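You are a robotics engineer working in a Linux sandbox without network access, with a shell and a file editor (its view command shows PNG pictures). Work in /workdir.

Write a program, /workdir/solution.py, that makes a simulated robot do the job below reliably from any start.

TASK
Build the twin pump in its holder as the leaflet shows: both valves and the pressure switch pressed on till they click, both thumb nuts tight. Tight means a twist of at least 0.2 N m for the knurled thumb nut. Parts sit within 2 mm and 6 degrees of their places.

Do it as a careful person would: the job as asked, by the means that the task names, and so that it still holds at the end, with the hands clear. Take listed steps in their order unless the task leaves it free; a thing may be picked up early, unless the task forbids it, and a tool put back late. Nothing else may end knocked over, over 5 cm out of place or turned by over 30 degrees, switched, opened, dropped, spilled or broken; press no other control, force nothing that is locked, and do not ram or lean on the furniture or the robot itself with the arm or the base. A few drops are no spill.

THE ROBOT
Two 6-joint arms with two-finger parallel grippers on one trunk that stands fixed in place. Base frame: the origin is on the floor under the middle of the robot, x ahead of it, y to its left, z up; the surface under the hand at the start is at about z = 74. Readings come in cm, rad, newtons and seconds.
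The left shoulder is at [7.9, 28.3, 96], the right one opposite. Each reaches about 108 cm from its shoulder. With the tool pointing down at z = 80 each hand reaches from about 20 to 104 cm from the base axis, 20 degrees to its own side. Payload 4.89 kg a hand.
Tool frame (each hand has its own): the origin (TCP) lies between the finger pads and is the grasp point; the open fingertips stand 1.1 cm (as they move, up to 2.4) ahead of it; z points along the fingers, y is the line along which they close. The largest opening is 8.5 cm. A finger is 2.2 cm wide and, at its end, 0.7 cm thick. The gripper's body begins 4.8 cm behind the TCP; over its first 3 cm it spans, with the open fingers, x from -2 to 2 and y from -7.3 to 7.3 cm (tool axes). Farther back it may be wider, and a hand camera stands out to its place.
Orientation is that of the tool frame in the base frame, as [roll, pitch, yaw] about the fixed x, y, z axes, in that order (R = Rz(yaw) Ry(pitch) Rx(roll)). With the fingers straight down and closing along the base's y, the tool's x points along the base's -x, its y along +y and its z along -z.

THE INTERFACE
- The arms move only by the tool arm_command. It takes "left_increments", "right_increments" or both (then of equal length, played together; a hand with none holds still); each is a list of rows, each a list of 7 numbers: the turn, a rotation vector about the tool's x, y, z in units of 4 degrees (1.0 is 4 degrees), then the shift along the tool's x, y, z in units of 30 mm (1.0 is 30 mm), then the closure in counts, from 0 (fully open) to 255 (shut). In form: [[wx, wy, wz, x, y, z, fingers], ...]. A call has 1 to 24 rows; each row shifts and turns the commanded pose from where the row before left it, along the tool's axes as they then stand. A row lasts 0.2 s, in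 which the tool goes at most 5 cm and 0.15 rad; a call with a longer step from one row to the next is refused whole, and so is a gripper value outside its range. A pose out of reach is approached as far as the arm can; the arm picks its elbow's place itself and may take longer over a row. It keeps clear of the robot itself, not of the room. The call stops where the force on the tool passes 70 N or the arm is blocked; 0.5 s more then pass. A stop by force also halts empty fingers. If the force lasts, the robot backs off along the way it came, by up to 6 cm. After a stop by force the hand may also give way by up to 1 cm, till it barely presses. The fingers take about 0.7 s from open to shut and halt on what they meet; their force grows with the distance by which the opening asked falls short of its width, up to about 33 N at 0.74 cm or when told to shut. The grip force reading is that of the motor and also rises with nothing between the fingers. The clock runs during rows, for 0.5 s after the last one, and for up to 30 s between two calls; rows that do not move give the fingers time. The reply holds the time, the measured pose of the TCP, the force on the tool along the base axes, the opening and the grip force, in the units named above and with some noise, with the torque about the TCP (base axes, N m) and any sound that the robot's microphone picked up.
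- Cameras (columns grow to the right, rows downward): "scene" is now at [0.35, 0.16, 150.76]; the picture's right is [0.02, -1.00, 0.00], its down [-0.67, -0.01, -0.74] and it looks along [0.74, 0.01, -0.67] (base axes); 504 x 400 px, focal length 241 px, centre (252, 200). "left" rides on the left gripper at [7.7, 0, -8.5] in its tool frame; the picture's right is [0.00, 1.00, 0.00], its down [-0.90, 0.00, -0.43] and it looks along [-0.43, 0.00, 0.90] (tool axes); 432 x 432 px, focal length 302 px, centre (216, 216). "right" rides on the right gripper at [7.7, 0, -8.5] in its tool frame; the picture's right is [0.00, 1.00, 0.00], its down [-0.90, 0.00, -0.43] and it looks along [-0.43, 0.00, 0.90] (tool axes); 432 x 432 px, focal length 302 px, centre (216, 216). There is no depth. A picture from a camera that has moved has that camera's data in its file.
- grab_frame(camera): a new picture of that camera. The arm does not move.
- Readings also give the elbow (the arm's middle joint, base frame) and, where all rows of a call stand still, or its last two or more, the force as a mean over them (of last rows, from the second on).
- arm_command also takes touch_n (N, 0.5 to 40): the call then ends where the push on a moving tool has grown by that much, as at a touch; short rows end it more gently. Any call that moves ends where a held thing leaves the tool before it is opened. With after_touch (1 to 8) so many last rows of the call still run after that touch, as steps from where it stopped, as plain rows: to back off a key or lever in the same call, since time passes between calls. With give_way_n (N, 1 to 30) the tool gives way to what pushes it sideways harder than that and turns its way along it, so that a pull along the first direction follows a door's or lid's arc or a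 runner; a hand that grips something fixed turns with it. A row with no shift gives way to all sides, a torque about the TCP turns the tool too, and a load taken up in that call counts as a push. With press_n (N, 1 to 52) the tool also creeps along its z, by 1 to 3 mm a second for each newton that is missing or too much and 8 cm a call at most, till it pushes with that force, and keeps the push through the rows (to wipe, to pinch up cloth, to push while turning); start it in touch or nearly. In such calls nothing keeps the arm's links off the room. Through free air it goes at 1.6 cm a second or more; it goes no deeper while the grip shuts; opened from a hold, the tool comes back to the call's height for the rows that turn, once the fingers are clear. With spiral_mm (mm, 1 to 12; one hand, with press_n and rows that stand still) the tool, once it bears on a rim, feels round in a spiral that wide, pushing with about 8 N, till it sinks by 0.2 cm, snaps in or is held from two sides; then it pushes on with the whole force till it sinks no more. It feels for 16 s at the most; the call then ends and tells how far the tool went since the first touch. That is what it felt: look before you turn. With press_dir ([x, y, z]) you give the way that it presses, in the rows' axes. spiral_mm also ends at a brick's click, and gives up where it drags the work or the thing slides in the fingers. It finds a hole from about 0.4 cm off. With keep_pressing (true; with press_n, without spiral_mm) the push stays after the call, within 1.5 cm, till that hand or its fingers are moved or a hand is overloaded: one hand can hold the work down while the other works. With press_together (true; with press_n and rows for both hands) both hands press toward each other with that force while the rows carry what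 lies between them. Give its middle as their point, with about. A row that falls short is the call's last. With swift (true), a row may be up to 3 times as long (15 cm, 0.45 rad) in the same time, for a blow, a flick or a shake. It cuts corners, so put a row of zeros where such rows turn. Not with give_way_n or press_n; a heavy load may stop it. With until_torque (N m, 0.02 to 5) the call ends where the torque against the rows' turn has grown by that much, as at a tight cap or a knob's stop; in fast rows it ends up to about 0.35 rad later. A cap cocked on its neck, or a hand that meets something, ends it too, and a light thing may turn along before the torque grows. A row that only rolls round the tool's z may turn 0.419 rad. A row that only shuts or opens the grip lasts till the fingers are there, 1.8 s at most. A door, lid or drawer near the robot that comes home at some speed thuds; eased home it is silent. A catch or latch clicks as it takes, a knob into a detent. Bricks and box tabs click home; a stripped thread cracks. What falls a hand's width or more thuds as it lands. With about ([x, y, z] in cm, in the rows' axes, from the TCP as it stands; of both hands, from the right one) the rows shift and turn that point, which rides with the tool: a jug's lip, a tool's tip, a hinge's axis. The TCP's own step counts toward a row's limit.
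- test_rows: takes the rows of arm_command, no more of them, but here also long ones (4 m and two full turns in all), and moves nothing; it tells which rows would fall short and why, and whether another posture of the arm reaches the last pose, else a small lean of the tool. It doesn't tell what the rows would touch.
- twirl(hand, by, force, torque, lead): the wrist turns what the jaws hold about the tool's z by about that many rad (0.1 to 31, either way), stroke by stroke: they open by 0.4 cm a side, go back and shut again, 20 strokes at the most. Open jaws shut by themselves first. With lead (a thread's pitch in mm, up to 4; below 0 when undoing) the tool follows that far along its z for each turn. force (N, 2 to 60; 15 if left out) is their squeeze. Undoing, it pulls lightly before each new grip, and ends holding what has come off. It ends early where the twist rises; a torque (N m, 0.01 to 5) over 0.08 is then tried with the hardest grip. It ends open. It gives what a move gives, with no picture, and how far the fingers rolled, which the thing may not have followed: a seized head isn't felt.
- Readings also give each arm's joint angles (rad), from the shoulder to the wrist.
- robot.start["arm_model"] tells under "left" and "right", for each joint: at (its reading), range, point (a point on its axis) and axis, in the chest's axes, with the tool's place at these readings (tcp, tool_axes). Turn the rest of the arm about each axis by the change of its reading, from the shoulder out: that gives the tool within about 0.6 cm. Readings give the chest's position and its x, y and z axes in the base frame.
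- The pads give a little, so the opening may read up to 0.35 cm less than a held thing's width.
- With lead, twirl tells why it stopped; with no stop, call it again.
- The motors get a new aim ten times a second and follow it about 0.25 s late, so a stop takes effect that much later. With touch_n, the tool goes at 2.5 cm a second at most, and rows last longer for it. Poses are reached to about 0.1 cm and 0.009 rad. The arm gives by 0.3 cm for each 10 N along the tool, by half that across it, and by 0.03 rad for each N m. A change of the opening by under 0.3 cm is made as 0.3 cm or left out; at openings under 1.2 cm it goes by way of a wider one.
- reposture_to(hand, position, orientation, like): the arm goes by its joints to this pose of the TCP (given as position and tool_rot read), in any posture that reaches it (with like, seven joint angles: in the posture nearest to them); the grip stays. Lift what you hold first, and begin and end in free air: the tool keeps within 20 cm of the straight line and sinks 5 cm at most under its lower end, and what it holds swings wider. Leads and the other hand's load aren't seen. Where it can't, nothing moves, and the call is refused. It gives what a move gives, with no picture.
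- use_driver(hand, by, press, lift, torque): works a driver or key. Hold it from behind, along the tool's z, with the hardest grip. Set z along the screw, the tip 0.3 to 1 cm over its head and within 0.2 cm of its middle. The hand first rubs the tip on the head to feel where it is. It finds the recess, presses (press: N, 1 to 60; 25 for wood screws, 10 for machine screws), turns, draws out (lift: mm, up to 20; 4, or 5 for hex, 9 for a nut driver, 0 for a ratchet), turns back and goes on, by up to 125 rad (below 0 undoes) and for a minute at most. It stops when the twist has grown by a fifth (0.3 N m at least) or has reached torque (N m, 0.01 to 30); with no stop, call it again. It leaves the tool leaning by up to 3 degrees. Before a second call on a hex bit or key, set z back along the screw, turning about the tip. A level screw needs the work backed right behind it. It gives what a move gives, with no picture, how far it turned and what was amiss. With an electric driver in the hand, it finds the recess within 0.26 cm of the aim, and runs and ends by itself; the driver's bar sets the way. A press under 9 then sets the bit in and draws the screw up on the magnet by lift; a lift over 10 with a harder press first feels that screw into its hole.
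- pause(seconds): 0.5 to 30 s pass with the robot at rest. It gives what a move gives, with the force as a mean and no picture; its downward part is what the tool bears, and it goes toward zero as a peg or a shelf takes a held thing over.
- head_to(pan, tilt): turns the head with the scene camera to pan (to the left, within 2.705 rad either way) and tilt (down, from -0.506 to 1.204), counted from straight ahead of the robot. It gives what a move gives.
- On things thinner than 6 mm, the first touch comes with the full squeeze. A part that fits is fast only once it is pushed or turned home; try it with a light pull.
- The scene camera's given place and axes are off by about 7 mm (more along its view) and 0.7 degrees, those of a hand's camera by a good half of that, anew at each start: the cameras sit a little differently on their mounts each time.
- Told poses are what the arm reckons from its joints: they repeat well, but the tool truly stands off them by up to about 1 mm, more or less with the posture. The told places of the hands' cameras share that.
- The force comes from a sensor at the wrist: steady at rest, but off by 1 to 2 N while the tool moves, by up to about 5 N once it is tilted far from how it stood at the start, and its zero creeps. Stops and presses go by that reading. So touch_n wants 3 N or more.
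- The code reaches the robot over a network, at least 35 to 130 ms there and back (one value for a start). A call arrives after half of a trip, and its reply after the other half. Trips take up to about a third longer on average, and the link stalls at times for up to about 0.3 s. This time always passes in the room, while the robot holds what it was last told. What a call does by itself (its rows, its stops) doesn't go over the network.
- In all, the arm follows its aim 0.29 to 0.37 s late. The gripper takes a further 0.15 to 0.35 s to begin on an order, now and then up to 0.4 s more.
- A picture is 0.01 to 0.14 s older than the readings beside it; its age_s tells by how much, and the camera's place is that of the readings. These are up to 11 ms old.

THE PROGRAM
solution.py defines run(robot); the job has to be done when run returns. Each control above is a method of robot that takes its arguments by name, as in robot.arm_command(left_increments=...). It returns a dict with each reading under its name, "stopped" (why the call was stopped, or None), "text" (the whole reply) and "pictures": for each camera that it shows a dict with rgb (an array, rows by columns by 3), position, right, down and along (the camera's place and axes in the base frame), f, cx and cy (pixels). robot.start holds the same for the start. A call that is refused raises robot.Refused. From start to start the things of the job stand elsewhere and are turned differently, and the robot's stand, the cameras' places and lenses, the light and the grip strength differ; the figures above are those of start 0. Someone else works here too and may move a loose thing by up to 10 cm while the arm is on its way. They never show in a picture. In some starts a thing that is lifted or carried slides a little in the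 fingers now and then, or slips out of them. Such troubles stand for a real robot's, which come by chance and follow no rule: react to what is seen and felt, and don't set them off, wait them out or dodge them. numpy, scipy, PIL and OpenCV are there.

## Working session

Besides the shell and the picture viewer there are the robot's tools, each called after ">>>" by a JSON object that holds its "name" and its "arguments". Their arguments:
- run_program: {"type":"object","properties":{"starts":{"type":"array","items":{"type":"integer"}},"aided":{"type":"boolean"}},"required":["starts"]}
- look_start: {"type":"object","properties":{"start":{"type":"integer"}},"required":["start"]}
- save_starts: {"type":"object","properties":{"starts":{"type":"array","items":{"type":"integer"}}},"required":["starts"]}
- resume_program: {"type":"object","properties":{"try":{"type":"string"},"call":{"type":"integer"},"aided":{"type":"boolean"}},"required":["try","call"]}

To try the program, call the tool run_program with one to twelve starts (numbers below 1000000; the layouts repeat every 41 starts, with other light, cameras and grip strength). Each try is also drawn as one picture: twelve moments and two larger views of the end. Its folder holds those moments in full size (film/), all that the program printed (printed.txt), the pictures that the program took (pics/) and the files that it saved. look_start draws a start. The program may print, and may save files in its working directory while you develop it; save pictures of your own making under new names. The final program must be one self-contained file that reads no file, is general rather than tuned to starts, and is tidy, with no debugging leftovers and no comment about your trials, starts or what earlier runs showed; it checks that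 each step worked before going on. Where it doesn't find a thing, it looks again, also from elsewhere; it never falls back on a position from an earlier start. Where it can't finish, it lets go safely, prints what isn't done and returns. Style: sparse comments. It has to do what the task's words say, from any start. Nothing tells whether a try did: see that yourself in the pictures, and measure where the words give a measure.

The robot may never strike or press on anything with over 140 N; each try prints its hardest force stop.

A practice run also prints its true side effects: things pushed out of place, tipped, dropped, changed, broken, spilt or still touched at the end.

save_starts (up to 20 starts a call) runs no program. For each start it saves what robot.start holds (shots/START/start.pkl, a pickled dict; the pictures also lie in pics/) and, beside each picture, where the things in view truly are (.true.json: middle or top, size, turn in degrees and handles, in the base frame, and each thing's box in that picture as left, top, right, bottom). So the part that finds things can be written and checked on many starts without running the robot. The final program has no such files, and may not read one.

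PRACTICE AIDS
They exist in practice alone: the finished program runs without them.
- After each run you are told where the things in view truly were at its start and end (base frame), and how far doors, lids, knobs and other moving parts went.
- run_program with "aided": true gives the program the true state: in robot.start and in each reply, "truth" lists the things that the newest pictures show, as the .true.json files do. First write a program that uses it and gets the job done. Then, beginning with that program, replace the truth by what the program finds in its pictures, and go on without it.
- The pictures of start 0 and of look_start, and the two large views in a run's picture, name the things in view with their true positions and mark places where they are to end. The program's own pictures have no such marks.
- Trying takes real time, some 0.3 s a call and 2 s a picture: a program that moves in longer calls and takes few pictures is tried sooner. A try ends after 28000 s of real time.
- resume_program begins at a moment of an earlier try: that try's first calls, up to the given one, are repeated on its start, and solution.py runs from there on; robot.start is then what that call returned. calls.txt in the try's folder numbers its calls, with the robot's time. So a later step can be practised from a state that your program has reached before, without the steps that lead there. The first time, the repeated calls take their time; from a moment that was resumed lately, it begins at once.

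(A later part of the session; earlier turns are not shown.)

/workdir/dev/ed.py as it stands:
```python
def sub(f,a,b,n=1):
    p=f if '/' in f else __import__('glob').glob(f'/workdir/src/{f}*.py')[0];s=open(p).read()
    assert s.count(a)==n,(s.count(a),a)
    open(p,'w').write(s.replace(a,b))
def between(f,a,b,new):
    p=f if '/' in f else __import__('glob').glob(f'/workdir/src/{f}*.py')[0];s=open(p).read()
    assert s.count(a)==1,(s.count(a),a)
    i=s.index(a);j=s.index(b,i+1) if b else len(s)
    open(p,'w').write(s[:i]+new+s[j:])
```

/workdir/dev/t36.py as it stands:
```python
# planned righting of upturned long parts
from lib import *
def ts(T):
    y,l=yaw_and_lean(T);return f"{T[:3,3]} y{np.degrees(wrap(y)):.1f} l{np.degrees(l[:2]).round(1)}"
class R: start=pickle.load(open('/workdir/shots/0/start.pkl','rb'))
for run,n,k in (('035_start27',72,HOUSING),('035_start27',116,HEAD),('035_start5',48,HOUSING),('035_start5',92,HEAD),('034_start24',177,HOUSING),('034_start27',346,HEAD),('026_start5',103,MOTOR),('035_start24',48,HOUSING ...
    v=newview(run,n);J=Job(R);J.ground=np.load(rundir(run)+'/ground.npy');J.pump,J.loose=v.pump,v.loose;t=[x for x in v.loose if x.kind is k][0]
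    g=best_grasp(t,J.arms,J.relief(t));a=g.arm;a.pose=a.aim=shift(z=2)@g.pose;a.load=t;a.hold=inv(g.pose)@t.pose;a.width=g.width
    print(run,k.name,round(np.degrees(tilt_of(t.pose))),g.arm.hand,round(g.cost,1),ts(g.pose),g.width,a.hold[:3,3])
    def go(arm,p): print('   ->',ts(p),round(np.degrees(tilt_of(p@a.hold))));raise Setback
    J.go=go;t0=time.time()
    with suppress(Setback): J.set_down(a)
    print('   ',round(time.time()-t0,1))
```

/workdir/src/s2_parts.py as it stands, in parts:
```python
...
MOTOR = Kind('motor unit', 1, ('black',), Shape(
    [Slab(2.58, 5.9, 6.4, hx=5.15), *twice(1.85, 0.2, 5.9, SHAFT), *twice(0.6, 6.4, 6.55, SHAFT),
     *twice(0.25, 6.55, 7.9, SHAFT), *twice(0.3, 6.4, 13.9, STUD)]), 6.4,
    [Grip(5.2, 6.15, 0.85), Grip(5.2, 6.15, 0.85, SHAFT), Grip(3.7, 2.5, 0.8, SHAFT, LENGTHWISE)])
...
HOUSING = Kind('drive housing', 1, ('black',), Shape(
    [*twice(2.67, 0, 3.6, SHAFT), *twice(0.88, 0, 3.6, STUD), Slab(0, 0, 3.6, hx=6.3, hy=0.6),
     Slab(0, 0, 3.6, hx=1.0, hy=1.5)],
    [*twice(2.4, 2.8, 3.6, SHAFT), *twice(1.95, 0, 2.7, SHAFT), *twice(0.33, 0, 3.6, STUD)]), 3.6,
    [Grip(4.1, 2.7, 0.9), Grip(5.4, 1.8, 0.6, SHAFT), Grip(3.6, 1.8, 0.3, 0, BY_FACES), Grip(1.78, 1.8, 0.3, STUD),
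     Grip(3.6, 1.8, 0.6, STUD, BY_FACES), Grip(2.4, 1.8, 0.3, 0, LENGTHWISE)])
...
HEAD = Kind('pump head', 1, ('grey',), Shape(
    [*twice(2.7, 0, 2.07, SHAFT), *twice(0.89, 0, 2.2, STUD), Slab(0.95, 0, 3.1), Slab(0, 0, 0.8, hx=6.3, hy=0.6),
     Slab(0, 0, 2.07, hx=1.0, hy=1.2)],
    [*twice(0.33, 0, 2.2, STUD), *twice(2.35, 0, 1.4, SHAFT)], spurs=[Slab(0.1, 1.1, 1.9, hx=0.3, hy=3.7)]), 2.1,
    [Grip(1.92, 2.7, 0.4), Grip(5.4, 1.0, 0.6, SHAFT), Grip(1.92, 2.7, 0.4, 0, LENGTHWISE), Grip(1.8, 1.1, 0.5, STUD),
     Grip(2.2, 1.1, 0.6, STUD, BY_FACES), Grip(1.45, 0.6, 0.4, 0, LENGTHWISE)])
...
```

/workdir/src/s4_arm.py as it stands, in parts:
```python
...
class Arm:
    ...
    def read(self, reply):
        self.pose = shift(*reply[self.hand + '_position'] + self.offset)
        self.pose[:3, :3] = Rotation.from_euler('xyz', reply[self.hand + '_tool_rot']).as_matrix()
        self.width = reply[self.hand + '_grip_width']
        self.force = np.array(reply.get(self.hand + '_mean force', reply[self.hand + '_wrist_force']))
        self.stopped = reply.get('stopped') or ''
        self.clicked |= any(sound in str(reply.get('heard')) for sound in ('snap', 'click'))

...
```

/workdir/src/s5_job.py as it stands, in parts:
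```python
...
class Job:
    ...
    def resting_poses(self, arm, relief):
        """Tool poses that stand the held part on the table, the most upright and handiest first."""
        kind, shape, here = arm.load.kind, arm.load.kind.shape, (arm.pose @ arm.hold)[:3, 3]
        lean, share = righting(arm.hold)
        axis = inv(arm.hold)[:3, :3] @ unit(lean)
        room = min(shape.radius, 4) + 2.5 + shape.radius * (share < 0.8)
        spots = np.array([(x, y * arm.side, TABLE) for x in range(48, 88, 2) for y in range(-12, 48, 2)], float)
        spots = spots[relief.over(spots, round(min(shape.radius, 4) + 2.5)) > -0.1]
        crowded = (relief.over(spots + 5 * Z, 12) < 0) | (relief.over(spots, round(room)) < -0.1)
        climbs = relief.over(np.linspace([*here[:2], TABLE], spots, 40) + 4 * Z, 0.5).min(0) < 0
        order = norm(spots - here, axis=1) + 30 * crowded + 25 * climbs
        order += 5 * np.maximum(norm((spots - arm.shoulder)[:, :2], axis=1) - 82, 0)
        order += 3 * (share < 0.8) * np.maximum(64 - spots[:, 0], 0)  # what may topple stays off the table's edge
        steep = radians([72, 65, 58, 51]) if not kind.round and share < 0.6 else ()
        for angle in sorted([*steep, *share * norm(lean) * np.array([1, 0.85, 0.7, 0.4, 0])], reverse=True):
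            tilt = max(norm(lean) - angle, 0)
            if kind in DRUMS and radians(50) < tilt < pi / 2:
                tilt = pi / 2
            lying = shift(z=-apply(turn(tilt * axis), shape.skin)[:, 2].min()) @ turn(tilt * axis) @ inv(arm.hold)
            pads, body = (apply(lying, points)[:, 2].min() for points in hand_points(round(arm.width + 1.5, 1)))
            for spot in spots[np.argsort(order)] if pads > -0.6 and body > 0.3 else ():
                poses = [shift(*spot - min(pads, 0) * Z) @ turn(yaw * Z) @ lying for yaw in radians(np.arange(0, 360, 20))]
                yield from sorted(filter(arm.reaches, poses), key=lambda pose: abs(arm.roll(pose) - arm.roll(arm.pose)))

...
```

```bash
cd /workdir/dev && python3 - <<'EOF'
from ed import *
sub('s5',"steep = radians([72, 65, 58, 51]) if not kind.round and share < 0.6 else ()","steep = radians(np.arange(72, 42, -3)) if share < 1 and not kind.round else ()")
s=open('t36.py').read()
import re
s=re.sub(r"for run,n,k in .*:\n","for run,n,k in (('036_start24',72,MOTOR),('036_start24',80,MOTOR),('036_start24',85,MOTOR),('036_start5',78,MOTOR),('036_start24',48,HOUSING),('036_start5',95,HEAD)):\n",s)
open('t36.py','w').write(s)
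EOF
python3 t36.py
```

```text
036_start24 motor unit 83 left 15.2 [61.893 41.79  77.429] y0.3 l[-0.1 17.1] 3.7 [ 1.934 -2.8    2.184]
   -> [63.19 48.7  78.98] y10.0 l[  0. -48.] 18
    0.0
036_start24 motor unit 82 left 15.3 [67.322 49.485 77.414] y9.9 l[ 0.3 16.4] 3.7 [ 1.934 -2.8    2.184]
   -> [63.19 48.7  78.98] y10.0 l[  0. -48.] 18
    0.0
036_start24 motor unit 82 left 15.3 [67.266 49.402 77.392] y9.5 l[ 0.3 16.4] 3.7 [ 1.934 -2.8    2.184]
   -> [63.19 48.7  78.98] y10.0 l[  0. -48.] 18
    0.0
036_start5 motor unit 83 left 13.2 [72.434 38.622 77.318] y-119.7 l[  0.2 -16.6] 3.7 [-1.934  2.8    2.184]
   -> [71.2   34.791 78.155] y-90.0 l[-0. 66.] 0
    0.0
036_start24 drive housing 90 right 17.5 [ 59.962 -18.688  78.357] y143.7 l[-0.4  0.1] 3.6 [0.    1.8   1.679]
   -> [ 61.74  -26.15   79.682] y120.0 l[-54.   0.] 36
    0.0
036_start5 pump head 180 right 25.7 [ 57.958 -20.792  76.651] y164.1 l[-0.4 54.3] 5.4 [2.455 0.    2.781]
   -> [ 71.445 -29.213  85.099] y140.0 l[ -0. -72.] 54
    0.0
```

```bash
cd /workdir && sed -i 's/^    ALL=.*/    ALL=[(MOTOR,1,1),(HOUSING,1,0),(MOTOR,1,1),(MOTOR,1,1)]*3/' dev/x_flip.py && dev/mk dev/x_flip.py && python3 -c "import ast;ast.parse(open('solution.py').read())"
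```

```text
(no output)
```

>>> {"name": "run_program", "arguments": {"starts": [24,5], "aided": true}}

```text
start 24: the program ran to its end; ended at 663 s after 224 calls; force stops 0; side effects: none; picture: runs/037_start24/film.png
truly, at the start (base frame, cm): twin motor unit middle [94.0, 20.7, 80.9], turned -90.0 degrees; brass drive hub middle [77.4, 37.8, 74.8], turned -109.0 degrees; hub bearing middle [54.9, 18.5, 74.4], turned 65.0 degrees; wobble plate middle [89.9, -3.4, 74.8], turned -90.0 degrees; twin pump diaphragm middle [61.9, 6.9, 74.6], turned 99.0 degrees; valve plate middle [77.4, -16.0, 74.7], turned -26.0 degrees; brass drive hub middle [88.2, 15.4, 74.8], turned -8.0 degrees; hub bearing middle [64.2, 21.1, 74.4], turned 94.0 degrees; wobble plate middle [79.6, 6.6, 74.8], turned 173.0 degrees; twin pump diaphragm middle [70.0, 27.8, 74.6], turned -27.0 degrees; valve plate middle [75.2, 14.3, 74.7], turned -53.0 degrees; drive housing middle [68.1, -33.5, 75.8], turned 116.0 degrees; head gasket middle [94.5, -33.2, 75.9], turned -93.0 degrees; twin pump head middle [80.4, -29.0, 75.6], turned -93.0 degrees; umbrella valve middle [64.7, -10.5, 74.8], turned 178.0 degrees; knurled thumb nut middle [86.8, -12.5, 74.7], turned 175.0 degrees
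truly, at the end (base frame, cm): twin motor unit middle [63.4, 45.9, 80.9], turned -81.0 degrees; wobble plate middle [89.9, -3.4, 74.8], turned -90.0 degrees; twin pump diaphragm middle [61.9, 6.9, 74.6], turned 99.0 degrees; valve plate middle [77.4, -16.0, 74.7], turned -26.0 degrees; wobble plate middle [79.6, 6.6, 74.8], turned 173.0 degrees; twin pump diaphragm middle [70.0, 27.8, 74.6], turned -27.0 degrees; valve plate middle [75.2, 14.3, 74.7], turned -53.0 degrees; drive housing middle [73.5, -26.6, 75.8], turned 35.0 degrees; head gasket middle [94.5, -33.2, 75.9], turned -93.0 degrees; twin pump head middle [81.0, -29.0, 75.6], turned -94.0 degrees

start 5: the program ran to its end; ended at 985 s after 313 calls; force stops 0; side effects: none; picture: runs/037_start5/film.png
truly, at the start (base frame, cm): twin motor unit middle [77.0, 37.6, 80.9], turned -42.0 degrees; brass drive hub middle [68.4, 5.1, 74.8], turned -152.0 degrees; hub bearing middle [64.3, 26.7, 74.4], turned 155.0 degrees; wobble plate middle [93.0, 27.0, 74.8], turned -9.0 degrees; twin pump diaphragm middle [62.2, -3.7, 74.6], turned -170.0 degrees; valve plate middle [56.1, -12.8, 74.7], turned 31.0 degrees; brass drive hub middle [86.8, 4.9, 74.8], turned 52.0 degrees; hub bearing middle [92.9, 7.6, 74.4], turned -170.0 degrees; wobble plate middle [55.7, 7.8, 74.8], turned 170.0 degrees; twin pump diaphragm middle [79.3, -0.1, 74.6], turned -132.0 degrees; valve plate middle [88.5, -1.1, 74.7], turned -89.0 degrees; drive housing middle [62.7, -29.1, 75.8], turned -138.0 degrees; head gasket middle [93.0, -25.2, 75.9], turned -90.0 degrees; twin pump head middle [77.7, -28.3, 75.6], turned -103.0 degrees; knurled thumb nut middle [58.1, 14.8, 74.7], turned -78.0 degrees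; umbrella valve middle [88.0, -28.2, 75.3], turned -90.0 degrees
truly, at the end (base frame, cm): twin motor unit middle [73.3, 44.5, 80.9], turned 61.0 degrees; hub bearing middle [64.3, 26.7, 74.4], turned 155.0 degrees; wobble plate middle [93.0, 27.0, 74.8], turned -9.0 degrees; twin pump diaphragm middle [62.2, -3.7, 74.6], turned -170.0 degrees; valve plate middle [56.1, -12.8, 74.7], turned 31.0 degrees; wobble plate middle [55.7, 7.8, 74.8], turned 170.0 degrees; twin pump diaphragm middle [79.3, -0.1, 74.6], turned -132.0 degrees; valve plate middle [88.5, -1.1, 74.7], turned -89.0 degrees; drive housing middle [62.9, -46.3, 75.8], turned 99.0 degrees; head gasket middle [93.0, -25.2, 75.9], turned -90.0 degrees; twin pump head middle [77.7, -28.3, 75.6], turned -103.0 degrees; umbrella valve middle [90.7, -44.3, 74.8], turned -136.0 degrees; knurled thumb nut middle [58.1, 14.8, 74.7], turned -78.0 degrees; umbrella valve middle [88.0, -28.2, 75.3], turned -90.0 degrees; pressure switch middle [79.2, 7.8, 75.3], turned -106.0 degrees
```

```bash
cd /workdir && dev/rec 037
```

```text
## 037_start24
motor unit: 36:t0(0) g[18,0] 40:t83(83) || g[0,17] d[0,-48] 45:t0(0) OK
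drive housing: 48:t0(0) g[0,54] 52:t0(0) || OK
motor unit: 55:t0(0) g[18,0] 59:t83(83) || g[0,17] d[0,-48] 64:t0(0) OK
motor unit: 67:t0(0) g[18,0] 71:t83(83) || g[0,17] <the fingers met something> 75:t83(83) g[0,17] d[0,-48] 79:t0(0) OK
## /037_start5
motor unit: 36:t0(0) g[18,0] 40:t83(83) || g[0,-17] <the fingers met something> 44:t83(83) g[-1,17] <the fingers met something> 47:t83(83) g[0,-23] <the fingers met something> 51:t83(83) g[0,23] <the fingers met something> 55:t83(83) g[0,-17] <the fingers met something> 59:t83(83) g[0,13] <the fingers met something> 63:t83(83) g[0,17] d[0,-48] 68:t0(0) OK
drive housing: 71:t0(0) g[0,54] 75:t89(90) || g[1,0] d[54,0] 80:t0(0) OK
motor unit: 83:t0(0) g[-18,0] 87:t83(83) || g[0,-17] d[0,66] 92:t0(0) OK
motor unit: 95:t0(0) g[-18,0] 99:t88(83) || g[0,-22] <the fingers met something> 103:t82(83) g[0,16] d[1,-48] 107:t0(0) OK
```

```bash
cd /workdir && cat src/s[0-9]*.py > solution.py && rm -rf bak/src038 && cp -r src bak/src038 && python3 -c "import solution" && awk 'length>125{print FILENAME": "FNR": "length}' solution.py; (python3 -m pyflakes solution.py 2>&1 | head); grep -n "misses\|open(\|pickle\|truth" solution.py; grep -n "#" solution.py | grep -v -- "-----" | cut -c1-170; diff <(cat bak/src033/s[0-9]*.py) solution.py | grep -c '^>'; sed -n '/def pick/,/def clear_round/p;/def resting_poses/,/def set_down/p' solution.py; md5sum solution.py
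```

```text
python3.13: No module named pyflakes
214:    level: float              # height of the place gripped
215:    depth: float              # how far the fingertips pass that place
217:    swing: tuple = (0, 0, 0)  # turns the closing line from the part's y
230:    face: float        # height of the face that shows most from above
231:    grips: list = ()   # the best first; only that one serves for fitting
290:DRUMS = HUB, WOBBLE, PLATE, NUT, SWITCH  # these can stand on their sides
296:    place: float        # along the pump, from its middle
297:    height: float       # of the part's foot over the table when it is home
298:    entry: float        # how far above that it first meets the pump
299:    guide: Kind         # the part that sets its place
300:    short: float = 0.0  # how far above home the hand gets it without force
326:    fell: bool = False  # it may lie in any way
327:    tries: tuple = ()   # the grasps tried since it was last lifted
831:        self.mount, self.offset = np.eye(4), np.zeros(3)  # corrections to the told places of camera and tool
832:        self.load = self.hold = self.sight = None  # the held thing, its pose in the tool frame, and its looks there
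922:        if self.load:  # parts are carried low
979:        x *= thing.kind not in (HOUSING, GASKET)  # their waists settle on the pads
1006:    square: bool  # whether the part can be fitted from this grasp
1030:        cost += 0.3 * (grip.x > 0) * (place[:2, 3] - thing.middle[:2]) @ base[:2, 2]  # an end is best taken from outside
1046:    least = -0.3 if thing.kind is GASKET else 0.07  # so thin a part needs the fingertips down on what it lies on
1072:        self.arms = [Arm(robot, 'left'), Arm(robot, 'right')]  # the one at work comes first
1075:        self.close = []  # the views of the thing inspected last
1284:        order += 3 * (share < 0.8) * np.maximum(64 - spots[:, 0], 0)  # what may topple stays off the table's edge
1453:                    leeway = min(leeway + 0.05, 0.2)  # each time the hand feels it home, the pictures count less
53
    def pick(self, thing):
        """Takes a thing up; returns whether it can be fitted from that grasp."""
        grasp = best_grasp(thing, self.arms, self.relief(thing))
        if not grasp:
            self.clear_round(thing)
            raise Setback('there was no room to take it')
        arm, kind, goal = grasp.arm, thing.kind, grasp.pose
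        thing.tries += (goal,)
        arm.opening = grasp.opening
        self.go(arm, arm.within_reach(goal @ shift(z=-3)))
        seen = sightings(kind, thing.pose, [arm.view()], others=self.others(thing))
        if seen:
            now = rated(kind, refine(slide(thing.pose, seen, 0.2), seen), seen)
            if now.score < 0.25 or (now.score > 0.5 and norm(now.middle - thing.middle) > 0.35):
                raise Setback('it is not where it was')
        blocked = arm.feel(goal, 8, 0.5) and norm((arm.pose - goal)[:3, 3]) > 0.25
        if not blocked:
            arm.grip(max(grasp.width - 1, 0.2))
        if blocked or not grasp.width - 0.45 < arm.width < max(grip.width for grip in kind.grips) + 0.45:
            thing.fell = len(thing.tries) > 1
            arm.grip(grasp.opening)
            arm.move(arm.aim @ shift(z=-3))
            raise Setback('the fingers met something' if blocked else 'the fingers missed it')
        arm.take(thing, goal)
        if arm.feel(shift(z=2) @ arm.aim, 14 if kind is MOTOR else 5, 0.5):
            arm.feel(goal, 8)
            self.release(arm, 1.0)
            raise Setback('it is caught')
        thing.tries = ()
        return grasp.square and arm.width < grasp.width + 0.3

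    def clear_round(self, thing):
    def resting_poses(self, arm, relief):
        """Tool poses that stand the held part on the table, the most upright and handiest first."""
        kind, shape, here = arm.load.kind, arm.load.kind.shape, (arm.pose @ arm.hold)[:3, 3]
        lean, share = righting(arm.hold)
        axis = inv(arm.hold)[:3, :3] @ unit(lean)
        room = min(shape.radius, 4) + 2.5 + shape.radius * (share < 0.8)
        spots = np.array([(x, y * arm.side, TABLE) for x in range(48, 88, 2) for y in range(-12, 48, 2)], float)
        spots = spots[relief.over(spots, round(min(shape.radius, 4) + 2.5)) > -0.1]
        crowded = (relief.over(spots + 5 * Z, 12) < 0) | (relief.over(spots, round(room)) < -0.1)
        climbs = relief.over(np.linspace([*here[:2], TABLE], spots, 40) + 4 * Z, 0.5).min(0) < 0
        order = norm(spots - here, axis=1) + 30 * crowded + 25 * climbs
        order += 5 * np.maximum(norm((spots - arm.shoulder)[:, :2], axis=1) - 82, 0)
        order += 3 * (share < 0.8) * np.maximum(64 - spots[:, 0], 0)  # what may topple stays off the table's edge
        steep = radians(np.arange(72, 42, -3)) if share < 1 and not kind.round else ()
        for angle in sorted([*steep, *share * norm(lean) * np.array([1, 0.85, 0.7, 0.4, 0])], reverse=True):
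            tilt = max(norm(lean) - angle, 0)
            if kind in DRUMS and radians(50) < tilt < pi / 2:
                tilt = pi / 2
            lying = shift(z=-apply(turn(tilt * axis), shape.skin)[:, 2].min()) @ turn(tilt * axis) @ inv(arm.hold)
            pads, body = (apply(lying, points)[:, 2].min() for points in hand_points(round(arm.width + 1.5, 1)))
            for spot in spots[np.argsort(order)] if pads > -0.6 and body > 0.3 else ():
                poses = [shift(*spot - min(pads, 0) * Z) @ turn(yaw * Z) @ lying for yaw in radians(np.arange(0, 360, 20))]
                yield from sorted(filter(arm.reaches, poses), key=lambda pose: abs(arm.roll(pose) - arm.roll(arm.pose)))

    def set_down(self, arm):
c584e017a9e8d5e3f745b4dac62245af  solution.py
```

>>> {"name": "run_program", "arguments": {"starts": [112,101,105,129,134,139,155,160,167,182,217,243]}}

```text
start 112: the program ran to its end; ended at 1682 s after 746 calls; force stops 0; side effects: none; picture: runs/038_start112/film.png
truly, at the start (base frame, cm): twin motor unit middle [86.1, 19.7, 80.9], turned -48.0 degrees; brass drive hub middle [81.5, 9.4, 74.8], turned 163.0 degrees; hub bearing middle [80.0, 30.5, 74.4], turned 155.0 degrees; wobble plate middle [64.6, 8.0, 74.8], turned -170.0 degrees; twin pump diaphragm middle [43.8, 7.5, 74.6], turned -173.0 degrees; valve plate middle [56.8, -5.0, 74.7], turned -22.0 degrees; brass drive hub middle [88.0, -4.4, 74.8], turned 2.0 degrees; hub bearing middle [72.2, 5.4, 74.4], turned -5.0 degrees; wobble plate middle [62.2, 35.3, 74.8], turned -39.0 degrees; twin pump diaphragm middle [58.4, 20.8, 74.6], turned 60.0 degrees; valve plate middle [75.4, -13.0, 74.7], turned -119.0 degrees; drive housing middle [48.3, -25.8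, 75.8], turned 49.0 degrees; head gasket middle [90.2, -26.2, 75.9], turned -93.0 degrees; twin pump head middle [67.2, -32.6, 75.6], turned -83.0 degrees; umbrella valve middle [102.4, -24.3, 74.8], turned 110.0 degrees; knurled thumb nut middle [64.9, 15.1, 74.7], turned 133.0 degrees
truly, at the end (base frame, cm): twin motor unit middle [69.5, -5.0, 81.7], turned -90.0 degrees; drive housing middle [69.5, -5.0, 82.9], turned 90.0 degrees; twin pump head middle [69.5, -5.1, 86.6], turned -90.0 degrees; knurled thumb nut middle [69.5, 1.8, 88.0], turned 62.0 degrees; knurled thumb nut middle [69.5, -11.8, 88.0], turned 146.0 degrees; pressure switch middle [69.5, -5.1, 88.6], turned 82.0 degrees
wobble plate: it is not where it was; trying again
valve plate: it slipped out of the fingers; trying again
The pump is built.

start 101: the program ran to its end; ended at 1600 s after 662 calls; force stops 0; side effects: none; picture: runs/038_start101/film.png
truly, at the start (base frame, cm): twin motor unit middle [84.6, 26.1, 80.9], turned -69.0 degrees; hub bearing middle [66.6, 9.8, 74.4], turned -156.0 degrees; wobble plate middle [94.3, 9.8, 74.8], turned 100.0 degrees; twin pump diaphragm middle [69.6, 32.7, 74.6], turned -29.0 degrees; valve plate middle [57.5, 11.4, 74.7], turned 128.0 degrees; brass drive hub middle [75.4, -10.0, 74.8], turned -92.0 degrees; hub bearing middle [64.5, 26.5, 74.4], turned -89.0 degrees; wobble plate middle [71.7, 24.9, 74.8], turned -21.0 degrees; twin pump diaphragm middle [76.9, 5.6, 74.6], turned -77.0 degrees; valve plate middle [56.4, -12.1, 74.7], turned -3.0 degrees; drive housing middle [55.8, -32.2, 75.8], turned 74.0 degrees; head gasket middle [91.6, -32.2, 75.9], turned -94.0 degrees; twin pump head middle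 [71.0, -29.6, 75.6], turned 62.0 degrees; umbrella valve middle [86.8, -28.8, 75.3], turned -94.0 degrees; knurled thumb nut middle [83.2, 7.2, 74.7], turned 74.0 degrees; knurled thumb nut middle [64.8, -4.8, 74.8], turned 86.0 degrees
truly, at the end (base frame, cm): twin motor unit middle [69.5, -5.0, 81.7], turned -91.0 degrees; twin pump diaphragm middle [69.5, -7.8, 84.4], turned -75.0 degrees; twin pump diaphragm middle [69.6, -2.2, 84.4], turned -165.0 degrees; valve plate middle [69.5, -2.2, 84.9], turned 22.0 degrees; drive housing middle [69.5, -5.0, 82.9], turned 89.0 degrees; head gasket middle [69.5, -5.0, 84.9], turned -91.0 degrees; twin pump head middle [69.5, -5.0, 86.6], turned 89.0 degrees; umbrella valve middle [69.5, -7.8, 86.0], turned -27.0 degrees; knurled thumb nut middle [69.4, -11.8, 88.0], turned 72.0 degrees; umbrella valve middle [69.5, -2.2, 86.0], turned 44.0 degrees; knurled thumb nut middle [69.6, 1.8, 88.0], turned 169.0 degrees; pressure switch middle [69.5, -5.0, 88.6], turned -78.0 degrees
thumb nut: it is not where it was; trying again
The pump is built.

start 105: the program ran to its end; ended at 1799 s after 724 calls; force stops 0; side effects: none; picture: runs/038_start105/film.png
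truly, at the start (base frame, cm): twin motor unit middle [94.8, 34.8, 80.9], turned -106.0 degrees; brass drive hub middle [84.9, 39.4, 74.8], turned -128.0 degrees; hub bearing middle [66.0, 41.9, 74.4], turned -2.0 degrees; wobble plate middle [55.3, 18.0, 74.8], turned 26.0 degrees; twin pump diaphragm middle [80.7, 29.4, 74.6], turned 81.0 degrees; valve plate middle [53.9, -8.0, 74.7], turned 92.0 degrees; hub bearing middle [68.6, -8.5, 74.4], turned 148.0 degrees; wobble plate middle [72.1, 28.2, 74.8], turned -137.0 degrees; twin pump diaphragm middle [76.9, 37.5, 74.6], turned -58.0 degrees; valve plate middle [81.9, -6.4, 74.7], turned -53.0 degrees; drive housing middle [70.4, -23.2, 75.8], turned 87.0 degrees; head gasket middle [106.6, -17.3, 75.9], turned -85.0 degrees; twin pump head middle [81.6, -26.2, 75.6], turned -79.0 degrees; umbrella valve middle [73.4, 8.9, 74.8], turned -38.0 degrees; knurled thumb nut middle [74.8, 20.4, 74.7], turned -48.0 degrees; umbrella valve middle [94.5, -7.2, 74.8], turned -163.0 degrees
truly, at the end (base frame, cm): twin motor unit middle [74.5, -0.1, 81.7], turned -90.0 degrees; drive housing middle [74.4, -0.1, 82.9], turned 90.0 degrees; head gasket middle [74.4, -0.1, 84.9], turned -90.0 degrees; twin pump head middle [74.4, -0.1, 86.6], turned -90.0 degrees; knurled thumb nut middle [74.5, -6.9, 88.0], turned -106.0 degrees; knurled thumb nut middle [74.5, 6.7, 88.0], turned 169.0 degrees; pressure switch middle [74.4, -0.1, 88.6], turned -35.0 degrees
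valve plate: it is not where it was; trying again
gasket: it slipped out of the fingers; trying again
The pump is built.

start 129: the program ran to its end; ended at 1616 s after 677 calls; force stops 0; side effects: none; picture: runs/038_start129/film.png
truly, at the start (base frame, cm): twin motor unit middle [64.3, 29.2, 80.9], turned -70.0 degrees; brass drive hub middle [62.0, -11.3, 74.8], turned -68.0 degrees; hub bearing middle [61.1, 17.7, 74.4], turned -176.0 degrees; wobble plate middle [55.4, -4.4, 74.8], turned 38.0 degrees; twin pump diaphragm middle [81.2, 23.4, 74.6], turned -77.0 degrees; valve plate middle [88.6, 9.7, 74.7], turned -179.0 degrees; brass drive hub middle [87.2, -0.3, 74.8], turned 28.0 degrees; hub bearing middle [58.7, -16.6, 74.4], turned -1.0 degrees; wobble plate middle [63.2, 12.7, 74.8], turned 170.0 degrees; twin pump diaphragm middle [57.1, 4.7, 74.6], turned -97.0 degrees; valve plate middle [79.5, 1.7, 74.7], turned 85.0 degrees; drive housing middle [51.3, -16.8, 75.8], turned 87.0 degrees; head gasket middle [93.8, -34.7, 75.9], turned -96.0 degrees; twin pump head middle [77.3, -33.7, 75.6], turned -88.0 degrees; umbrella valve middle [73.7, -0.8, 74.8], turned -89.0 degrees; knurled thumb nut middle [74.4, -7.2, 74.7], turned 170.0 degrees
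truly, at the end (base frame, cm): twin motor unit middle [69.5, -10.0, 81.7], turned -90.0 degrees; twin pump diaphragm middle [69.4, -12.8, 84.4], turned -117.0 degrees; valve plate middle [69.5, -12.8, 84.9], turned 151.0 degrees; valve plate middle [69.4, -7.2, 84.9], turned 59.0 degrees; drive housing middle [69.4, -10.0, 82.9], turned 90.0 degrees; head gasket middle [69.5, -10.0, 84.9], turned -90.0 degrees; twin pump head middle [69.5, -10.0, 86.6], turned -90.0 degrees; umbrella valve middle [69.4, -7.2, 86.0], turned -107.0 degrees; knurled thumb nut middle [69.4, -16.8, 88.0], turned 171.0 degrees; umbrella valve middle [69.5, -12.8, 86.0], turned -136.0 degrees; knurled thumb nut middle [69.5, -3.2, 88.0], turned 67.0 degrees; pressure switch middle [69.5, -10.0, 88.6], turned -83.0 degrees
The pump is built.

start 134: the program ran to its end; ended at 1743 s after 729 calls; force stops 0; side effects: none; picture: runs/038_start134/film.png
truly, at the start (base frame, cm): twin motor unit middle [94.0, 40.8, 80.9], turned 134.0 degrees; brass drive hub middle [67.5, 34.1, 74.8], turned -137.0 degrees; hub bearing middle [56.0, 29.1, 74.4], turned -153.0 degrees; wobble plate middle [50.6, 39.8, 74.8], turned 125.0 degrees; twin pump diaphragm middle [48.7, 6.8, 74.6], turned -133.0 degrees; valve plate middle [57.3, -12.2, 74.7], turned -3.0 degrees; brass drive hub middle [69.7, 39.0, 74.8], turned -139.0 degrees; hub bearing middle [85.0, 28.3, 74.4], turned 11.0 degrees; wobble plate middle [91.7, 9.9, 74.8], turned 96.0 degrees; twin pump diaphragm middle [91.9, 24.2, 74.6], turned -75.0 degrees; valve plate middle [83.6, 13.1, 74.7], turned -131.0 degrees; drive housing middle [62.5, -28.8, 75.8], turned 76.0 degrees; head gasket middle [90.2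, -12.6, 75.9], turned -85.0 degrees; twin pump head middle [73.7, -20.2, 75.6], turned -94.0 degrees; umbrella valve middle [77.2, -8.8, 74.8], turned 166.0 degrees; knurled thumb nut middle [74.5, 0.1, 74.7], turned -31.0 degrees
truly, at the end (base frame, cm): twin motor unit middle [69.5, 5.0, 81.7], turned 90.0 degrees; twin pump diaphragm middle [69.5, 7.8, 84.4], turned -123.0 degrees; valve plate middle [69.4, 2.2, 84.9], turned 22.0 degrees; twin pump diaphragm middle [69.4, 2.3, 84.4], turned -111.0 degrees; valve plate middle [69.5, 7.8, 84.9], turned -170.0 degrees; drive housing middle [69.5, 5.0, 82.9], turned 90.0 degrees; head gasket middle [69.5, 5.0, 84.9], turned -90.0 degrees; twin pump head middle [69.5, 5.0, 86.6], turned -90.0 degrees; umbrella valve middle [69.5, 7.8, 86.0], turned -160.0 degrees; knurled thumb nut middle [69.5, 11.8, 88.0], turned -94.0 degrees; umbrella valve middle [69.4, 2.2, 86.0], turned 92.0 degrees; knurled thumb nut middle [69.4, -1.8, 88.0], turned 130.0 degrees; pressure switch middle [69.5, 5.0, 88.6], turned 78.0 degrees
bearing: it is not where it was; trying again
pump head: it has turned in the fingers; trying again
pressure switch: it slipped out of the fingers; trying again
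The pump is built.

start 139: the program ran to its end; ended at 1505 s after 653 calls; force stops 0; side effects: none; picture: runs/038_start139/film.png
truly, at the start (base frame, cm): twin motor unit middle [86.4, 8.3, 80.9], turned -145.0 degrees; brass drive hub middle [72.9, 22.1, 74.8], turned -16.0 degrees; wobble plate middle [69.3, 10.5, 74.8], turned -84.0 degrees; twin pump diaphragm middle [88.6, 23.9, 74.6], turned -153.0 degrees; valve plate middle [67.3, 18.2, 74.7], turned 77.0 degrees; brass drive hub middle [82.0, 18.8, 74.8], turned 93.0 degrees; hub bearing middle [69.9, 29.6, 74.4], turned 1.0 degrees; wobble plate middle [50.1, 33.0, 74.8], turned 17.0 degrees; twin pump diaphragm middle [59.8, 19.1, 74.6], turned -148.0 degrees; valve plate middle [58.7, -0.3, 74.7], turned -154.0 degrees; drive housing middle [64.0, -21.3, 75.8], turned -112.0 degrees; head gasket middle [90.7, -32.3, 75.9], turned -86.0 degrees; twin pump head middle [76.6, -30.3, 75.6], turned -92.0 degrees; umbrella valve middle [82.8, -6.9, 74.8], turned 61.0 degrees; knurled thumb nut middle [84.0, -12.6, 74.7], turned 5.0 degrees; knurled thumb nut middle [79.8, -1.7, 74.7], turned 48.0 degrees
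truly, at the end (base frame, cm): twin motor unit middle [69.5, -5.1, 81.7], turned -91.0 degrees; drive housing middle [69.5, -5.0, 82.9], turned -91.0 degrees; head gasket middle [69.5, -5.0, 84.9], turned -91.0 degrees; twin pump head middle [69.5, -5.1, 86.6], turned -91.0 degrees; knurled thumb nut middle [69.4, -11.9, 88.0], turned 6.0 degrees; knurled thumb nut middle [69.6, 1.7, 88.0], turned -57.0 degrees; pressure switch middle [69.5, -5.1, 88.6], turned 0.0 degrees
The pump is built.

start 155: the program ran to its end; ended at 1653 s after 687 calls; force stops 0; side effects: none; picture: runs/038_start155/film.png
truly, at the start (base frame, cm): twin motor unit middle [91.4, 4.4, 80.9], turned 90.0 degrees; brass drive hub middle [79.3, -16.8, 74.8], turned 4.0 degrees; hub bearing middle [70.5, 25.0, 74.4], turned -8.0 degrees; wobble plate middle [74.7, -5.6, 74.8], turned 76.0 degrees; twin pump diaphragm middle [58.5, 2.8, 74.6], turned -68.0 degrees; valve plate middle [61.2, -16.8, 74.7], turned 47.0 degrees; brass drive hub middle [63.9, -8.3, 74.8], turned 84.0 degrees; hub bearing middle [78.1, 8.2, 74.4], turned 99.0 degrees; wobble plate middle [83.6, 20.0, 74.8], turned -106.0 degrees; twin pump diaphragm middle [81.9, 1.6, 74.6], turned 172.0 degrees; valve plate middle [72.0, 2.6, 74.7], turned -177.0 degrees; drive housing middle [61.8, -39.7, 75.8], turned 38.0 degrees; head gasket middle [89.8, -43.9, 75.9], turned -95.0 degrees; twin pump head middle [76.0, -37.4, 75.6], turned 88.0 degrees; umbrella valve middle [54.2, -15.6, 74.8], turned -139.0 degrees; knurled thumb nut middle [68.5, -27.0, 74.7], turned -86.0 degrees
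truly, at the end (base frame, cm): twin motor unit middle [69.5, -15.0, 81.7], turned 90.0 degrees; brass drive hub middle [69.5, -17.8, 82.1], turned 88.0 degrees; hub bearing middle [69.6, -17.8, 82.5], turned -42.0 degrees; wobble plate middle [69.5, -12.3, 83.0], turned -69.0 degrees; valve plate middle [69.5, -12.2, 84.9], turned 116.0 degrees; wobble plate middle [69.6, -17.8, 83.0], turned -139.0 degrees; drive housing middle [69.5, -15.0, 82.9], turned 90.0 degrees; twin pump head middle [69.5, -15.0, 86.6], turned 91.0 degrees; umbrella valve middle [69.5, -12.2, 86.0], turned -111.0 degrees; pressure switch middle [69.5, -15.0, 88.6], turned -162.0 degrees
The pump is built.

start 160: the program ran to its end; ended at 1558 s after 665 calls; force stops 0; side effects: none; picture: runs/038_start160/film.png
truly, at the start (base frame, cm): twin motor unit middle [89.6, 24.5, 80.9], turned -104.0 degrees; brass drive hub middle [52.6, -2.1, 74.8], turned -98.0 degrees; hub bearing middle [76.5, 25.4, 74.4], turned 58.0 degrees; wobble plate middle [84.9, 9.4, 74.8], turned -117.0 degrees; twin pump diaphragm middle [74.8, 33.8, 74.6], turned -171.0 degrees; valve plate middle [82.3, -4.3, 74.7], turned 22.0 degrees; brass drive hub middle [89.2, -2.6, 74.8], turned 2.0 degrees; hub bearing middle [81.5, 18.6, 74.4], turned -5.0 degrees; wobble plate middle [69.3, 25.6, 74.8], turned -81.0 degrees; twin pump diaphragm middle [58.4, 22.8, 74.6], turned 43.0 degrees; valve plate middle [78.2, -17.7, 74.7], turned 159.0 degrees; drive housing middle [59.8, -40.0, 75.8], turned -60.0 degrees; head gasket middle [90.5, -28.5, 75.9], turned -90.0 degrees; twin pump head middle [75.1, -33.3, 75.6], turned -100.0 degrees; umbrella valve middle [104.7, -26.9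, 74.8], turned -133.0 degrees; knurled thumb nut middle [59.4, -2.7, 74.7], turned 145.0 degrees
truly, at the end (base frame, cm): twin motor unit middle [69.5, -5.0, 81.7], turned -90.0 degrees; twin pump diaphragm middle [69.4, -7.8, 84.4], turned 138.0 degrees; valve plate middle [69.5, -2.2, 84.9], turned -1.0 degrees; twin pump diaphragm middle [69.5, -2.2, 84.4], turned 62.0 degrees; valve plate middle [69.5, -7.8, 84.9], turned -164.0 degrees; drive housing middle [69.5, -5.0, 82.9], turned -90.0 degrees; head gasket middle [69.5, -5.0, 84.9], turned -90.0 degrees; twin pump head middle [69.5, -5.0, 86.6], turned -90.0 degrees; knurled thumb nut middle [69.5, 1.8, 88.0], turned 169.0 degrees; knurled thumb nut middle [69.5, -11.8, 88.0], turned 173.0 degrees; pressure switch middle [69.5, -5.0, 88.6], turned 142.0 degrees
diaphragm: it is not where it was; trying again
The pump is built.

start 167: the program ran to its end; ended at 1638 s after 697 calls; force stops 0; side effects: none; picture: runs/038_start167/film.png
truly, at the start (base frame, cm): twin motor unit middle [92.0, 21.5, 80.9], turned 90.0 degrees; brass drive hub middle [76.7, -12.3, 74.8], turned -30.0 degrees; hub bearing middle [54.3, 20.9, 74.4], turned 163.0 degrees; wobble plate middle [58.0, 5.2, 74.8], turned 89.0 degrees; twin pump diaphragm middle [61.1, 17.4, 74.6], turned -122.0 degrees; valve plate middle [71.7, 7.8, 74.7], turned 4.0 degrees; brass drive hub middle [66.1, 28.6, 74.8], turned 61.0 degrees; hub bearing middle [81.5, -1.3, 74.4], turned -60.0 degrees; wobble plate middle [75.3, 23.7, 74.8], turned -167.0 degrees; twin pump diaphragm middle [80.6, 14.0, 74.6], turned 76.0 degrees; valve plate middle [90.2, 2.7, 74.7], turned -74.0 degrees; drive housing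 middle [55.0, -26.8, 75.8], turned 66.0 degrees; head gasket middle [91.1, -29.5, 75.9], turned -88.0 degrees; twin pump head middle [73.9, -30.6, 75.6], turned -103.0 degrees; umbrella valve middle [72.1, 2.1, 75.6], turned 30.0 degrees; knurled thumb nut middle [63.5, -2.2, 74.7], turned -67.0 degrees
truly, at the end (base frame, cm): twin motor unit middle [69.5, -5.0, 81.7], turned 89.0 degrees; twin pump diaphragm middle [69.5, -7.8, 84.4], turned -158.0 degrees; valve plate middle [69.5, -2.2, 84.9], turned -10.0 degrees; twin pump diaphragm middle [69.5, -2.2, 84.4], turned 43.0 degrees; valve plate middle [69.5, -7.9, 84.9], turned -106.0 degrees; drive housing middle [69.5, -5.0, 82.9], turned 89.0 degrees; head gasket middle [69.5, -5.0, 84.9], turned -90.0 degrees; twin pump head middle [69.5, -5.0, 86.6], turned -90.0 degrees; umbrella valve middle [69.5, -2.2, 86.0], turned 57.0 degrees; knurled thumb nut middle [69.6, 1.8, 88.0], turned -57.0 degrees; umbrella valve middle [69.5, -7.9, 86.0], turned 13.0 degrees; knurled thumb nut middle [69.5, -11.8, 88.0], turned -44.0 degrees; pressure switch middle [69.5, -5.0, 88.6], turned -33.0 degrees
The pump is built.

start 182: the program ran to its end; ended at 1963 s after 806 calls; force stops 0; side effects: none; picture: runs/038_start182/film.png
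truly, at the start (base frame, cm): twin motor unit middle [99.9, 29.4, 80.9], turned 173.0 degrees; brass drive hub middle [79.1, -10.7, 74.8], turned -159.0 degrees; hub bearing middle [78.8, 19.3, 74.4], turned -102.0 degrees; wobble plate middle [59.3, 15.2, 74.8], turned 1.0 degrees; twin pump diaphragm middle [86.7, 13.5, 74.6], turned 145.0 degrees; valve plate middle [96.7, -0.8, 74.7], turned -26.0 degrees; brass drive hub middle [57.5, 4.9, 74.8], turned 30.0 degrees; hub bearing middle [57.4, 34.1, 74.4], turned -22.0 degrees; wobble plate middle [60.1, 24.2, 74.8], turned -22.0 degrees; twin pump diaphragm middle [79.1, 28.8, 74.6], turned 126.0 degrees; valve plate middle [97.1, 7.9, 74.7], turned -148.0 degrees; drive housing middle [60.5, -30.6, 75.8], turned 6.0 degrees; head gasket middle [95.8, -27.3, 75.9], turned -96.0 degrees; twin pump head middle [77.1, -29.0, 75.6], turned -116.0 degrees; umbrella valve middle [54.5, -13.2, 74.8], turned -104.0 degrees; knurled thumb nut middle [69.5, -7.8, 74.7], turned -55.0 degrees
truly, at the end (base frame, cm): twin motor unit middle [74.5, -5.0, 81.7], turned 91.0 degrees; drive housing middle [74.5, -5.0, 82.9], turned 91.0 degrees; head gasket middle [74.5, -5.0, 84.9], turned -89.0 degrees; twin pump head middle [74.5, -5.0, 86.6], turned 91.0 degrees; knurled thumb nut middle [74.4, 1.8, 88.0], turned -40.0 degrees; knurled thumb nut middle [74.6, -11.8, 88.0], turned -48.0 degrees; pressure switch middle [74.5, -5.0, 88.6], turned -11.0 degrees
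drive hub: it is not where it was; trying again
pump head: it slipped out of the fingers; trying again
pump head: it has turned in the fingers; trying again
The pump is built.

start 217: the program ran to its end; ended at 1781 s after 720 calls; force stops 0; side effects: none; picture: runs/038_start217/film.png
truly, at the start (base frame, cm): twin motor unit middle [78.1, 32.5, 80.9], turned 172.0 degrees; hub bearing middle [94.6, 28.1, 74.4], turned 115.0 degrees; wobble plate middle [63.0, 14.2, 74.8], turned -98.0 degrees; twin pump diaphragm middle [54.4, 12.2, 74.6], turned -12.0 degrees; valve plate middle [79.0, 7.7, 74.7], turned 116.0 degrees; brass drive hub middle [87.5, 21.0, 74.8], turned 55.0 degrees; hub bearing middle [71.1, 40.5, 74.4], turned -17.0 degrees; wobble plate middle [89.4, 12.7, 74.8], turned -16.0 degrees; twin pump diaphragm middle [79.2, 21.1, 74.6], turned -109.0 degrees; valve plate middle [82.7, -1.3, 74.7], turned 143.0 degrees; drive housing middle [56.6, -11.4, 75.8], turned -115.0 degrees; head gasket middle [86.7, -27.1, 75.9], turned -101.0 degrees; twin pump head middle [63.7, -32.3, 75.6], turned -8.0 degrees; umbrella valve middle [73.0, 7.4, 75.6], turned 110.0 degrees; knurled thumb nut middle [94.8, 17.8, 74.7], turned -4.0 degrees; umbrella valve middle [75.3, 0.2, 74.8], turned 104.0 degrees
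truly, at the end (base frame, cm): twin motor unit middle [69.5, 0.0, 81.7], turned 90.0 degrees; drive housing middle [69.5, 0.0, 82.9], turned -90.0 degrees; head gasket middle [69.5, 0.0, 84.9], turned -90.0 degrees; twin pump head middle [69.5, 0.0, 86.6], turned 90.0 degrees; knurled thumb nut middle [69.5, -6.8, 88.0], turned -95.0 degrees; knurled thumb nut middle [69.4, 6.8, 88.0], turned -122.0 degrees; pressure switch middle [69.5, 0.0, 88.6], turned -179.0 degrees
pressure switch: it is not where it was; trying again
The pump is built.

start 243: the program ran to its end; ended at 1558 s after 667 calls; force stops 0; side effects: none; picture: runs/038_start243/film.png
truly, at the start (base frame, cm): twin motor unit middle [83.6, 36.9, 80.9], turned 169.0 degrees; brass drive hub middle [96.0, 21.2, 74.8], turned 134.0 degrees; hub bearing middle [83.6, 0.9, 74.4], turned -11.0 degrees; wobble plate middle [59.7, 24.0, 74.8], turned -11.0 degrees; twin pump diaphragm middle [60.7, 34.5, 74.6], turned 158.0 degrees; valve plate middle [92.4, 1.2, 74.7], turned 105.0 degrees; brass drive hub middle [61.6, -6.0, 74.8], turned -132.0 degrees; hub bearing middle [91.9, 12.1, 74.4], turned -96.0 degrees; wobble plate middle [66.7, 27.0, 74.8], turned 143.0 degrees; twin pump diaphragm middle [63.4, 12.7, 74.6], turned -92.0 degrees; valve plate middle [83.1, -7.5, 74.7], turned -178.0 degrees; drive housing middle [53.4, -29.7, 75.8], turned -108.0 degrees; head gasket middle [91.6, -28.6, 75.9], turned -94.0 degrees; twin pump head middle [66.7, -27.3, 75.6], turned -105.0 degrees; umbrella valve middle [76.3, -12.4, 74.8], turned -132.0 degrees; knurled thumb nut middle [85.7, 11.8, 74.7], turned -28.0 degrees
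truly, at the end (base frame, cm): twin motor unit middle [69.5, -5.0, 81.7], turned 91.0 degrees; drive housing middle [69.5, -4.9, 82.9], turned -89.0 degrees; head gasket middle [69.5, -4.9, 84.9], turned -89.0 degrees; twin pump head middle [69.5, -5.0, 86.6], turned -89.0 degrees; knurled thumb nut middle [69.6, -11.8, 88.0], turned -92.0 degrees; knurled thumb nut middle [69.4, 1.8, 88.0], turned -111.0 degrees; pressure switch middle [69.5, -5.0, 88.6], turned -107.0 degrees
The pump is built.
```

```bash
cd /workdir; for d in runs/038_*; do echo "## $d"; cat $d/printed.txt | cut -c1-120; done
```

```text
## runs/038_start101
thumb nut: it is not where it was; trying again
The pump is built.
## runs/038_start105
valve plate: it is not where it was; trying again
gasket: it slipped out of the fingers; trying again
The pump is built.
## runs/038_start112
wobble plate: it is not where it was; trying again
valve plate: it slipped out of the fingers; trying again
The pump is built.
## runs/038_start129
The pump is built.
## runs/038_start134
bearing: it is not where it was; trying again
pump head: it has turned in the fingers; trying again
pressure switch: it slipped out of the fingers; trying again
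The pump is built.
## runs/038_start139
The pump is built.
## runs/038_start155
The pump is built.
## runs/038_start160
diaphragm: it is not where it was; trying again
The pump is built.
## runs/038_start167
The pump is built.
## runs/038_start182
drive hub: it is not where it was; trying again
pump head: it slipped out of the fingers; trying again
pump head: it has turned in the fingers; trying again
The pump is built.
## runs/038_start217
pressure switch: it is not where it was; trying again
The pump is built.
## runs/038_start243
The pump is built.
```

```bash
cd /workdir && md5sum solution.py && ls runs | tail -15 && ls runs/038_start155 && wc -l solution.py && grep -n "open(\|pickle\|truth" solution.py | head
```

```text
c584e017a9e8d5e3f745b4dac62245af  solution.py
036_start7
037_start24
037_start5
038_start101
038_start105
038_start112
038_start129
038_start134
038_start139
038_start155
038_start160
038_start167
038_start182
038_start217
038_start243
calls.txt
film
film.png
pics
printed.txt
solution.py
1509 solution.py
```

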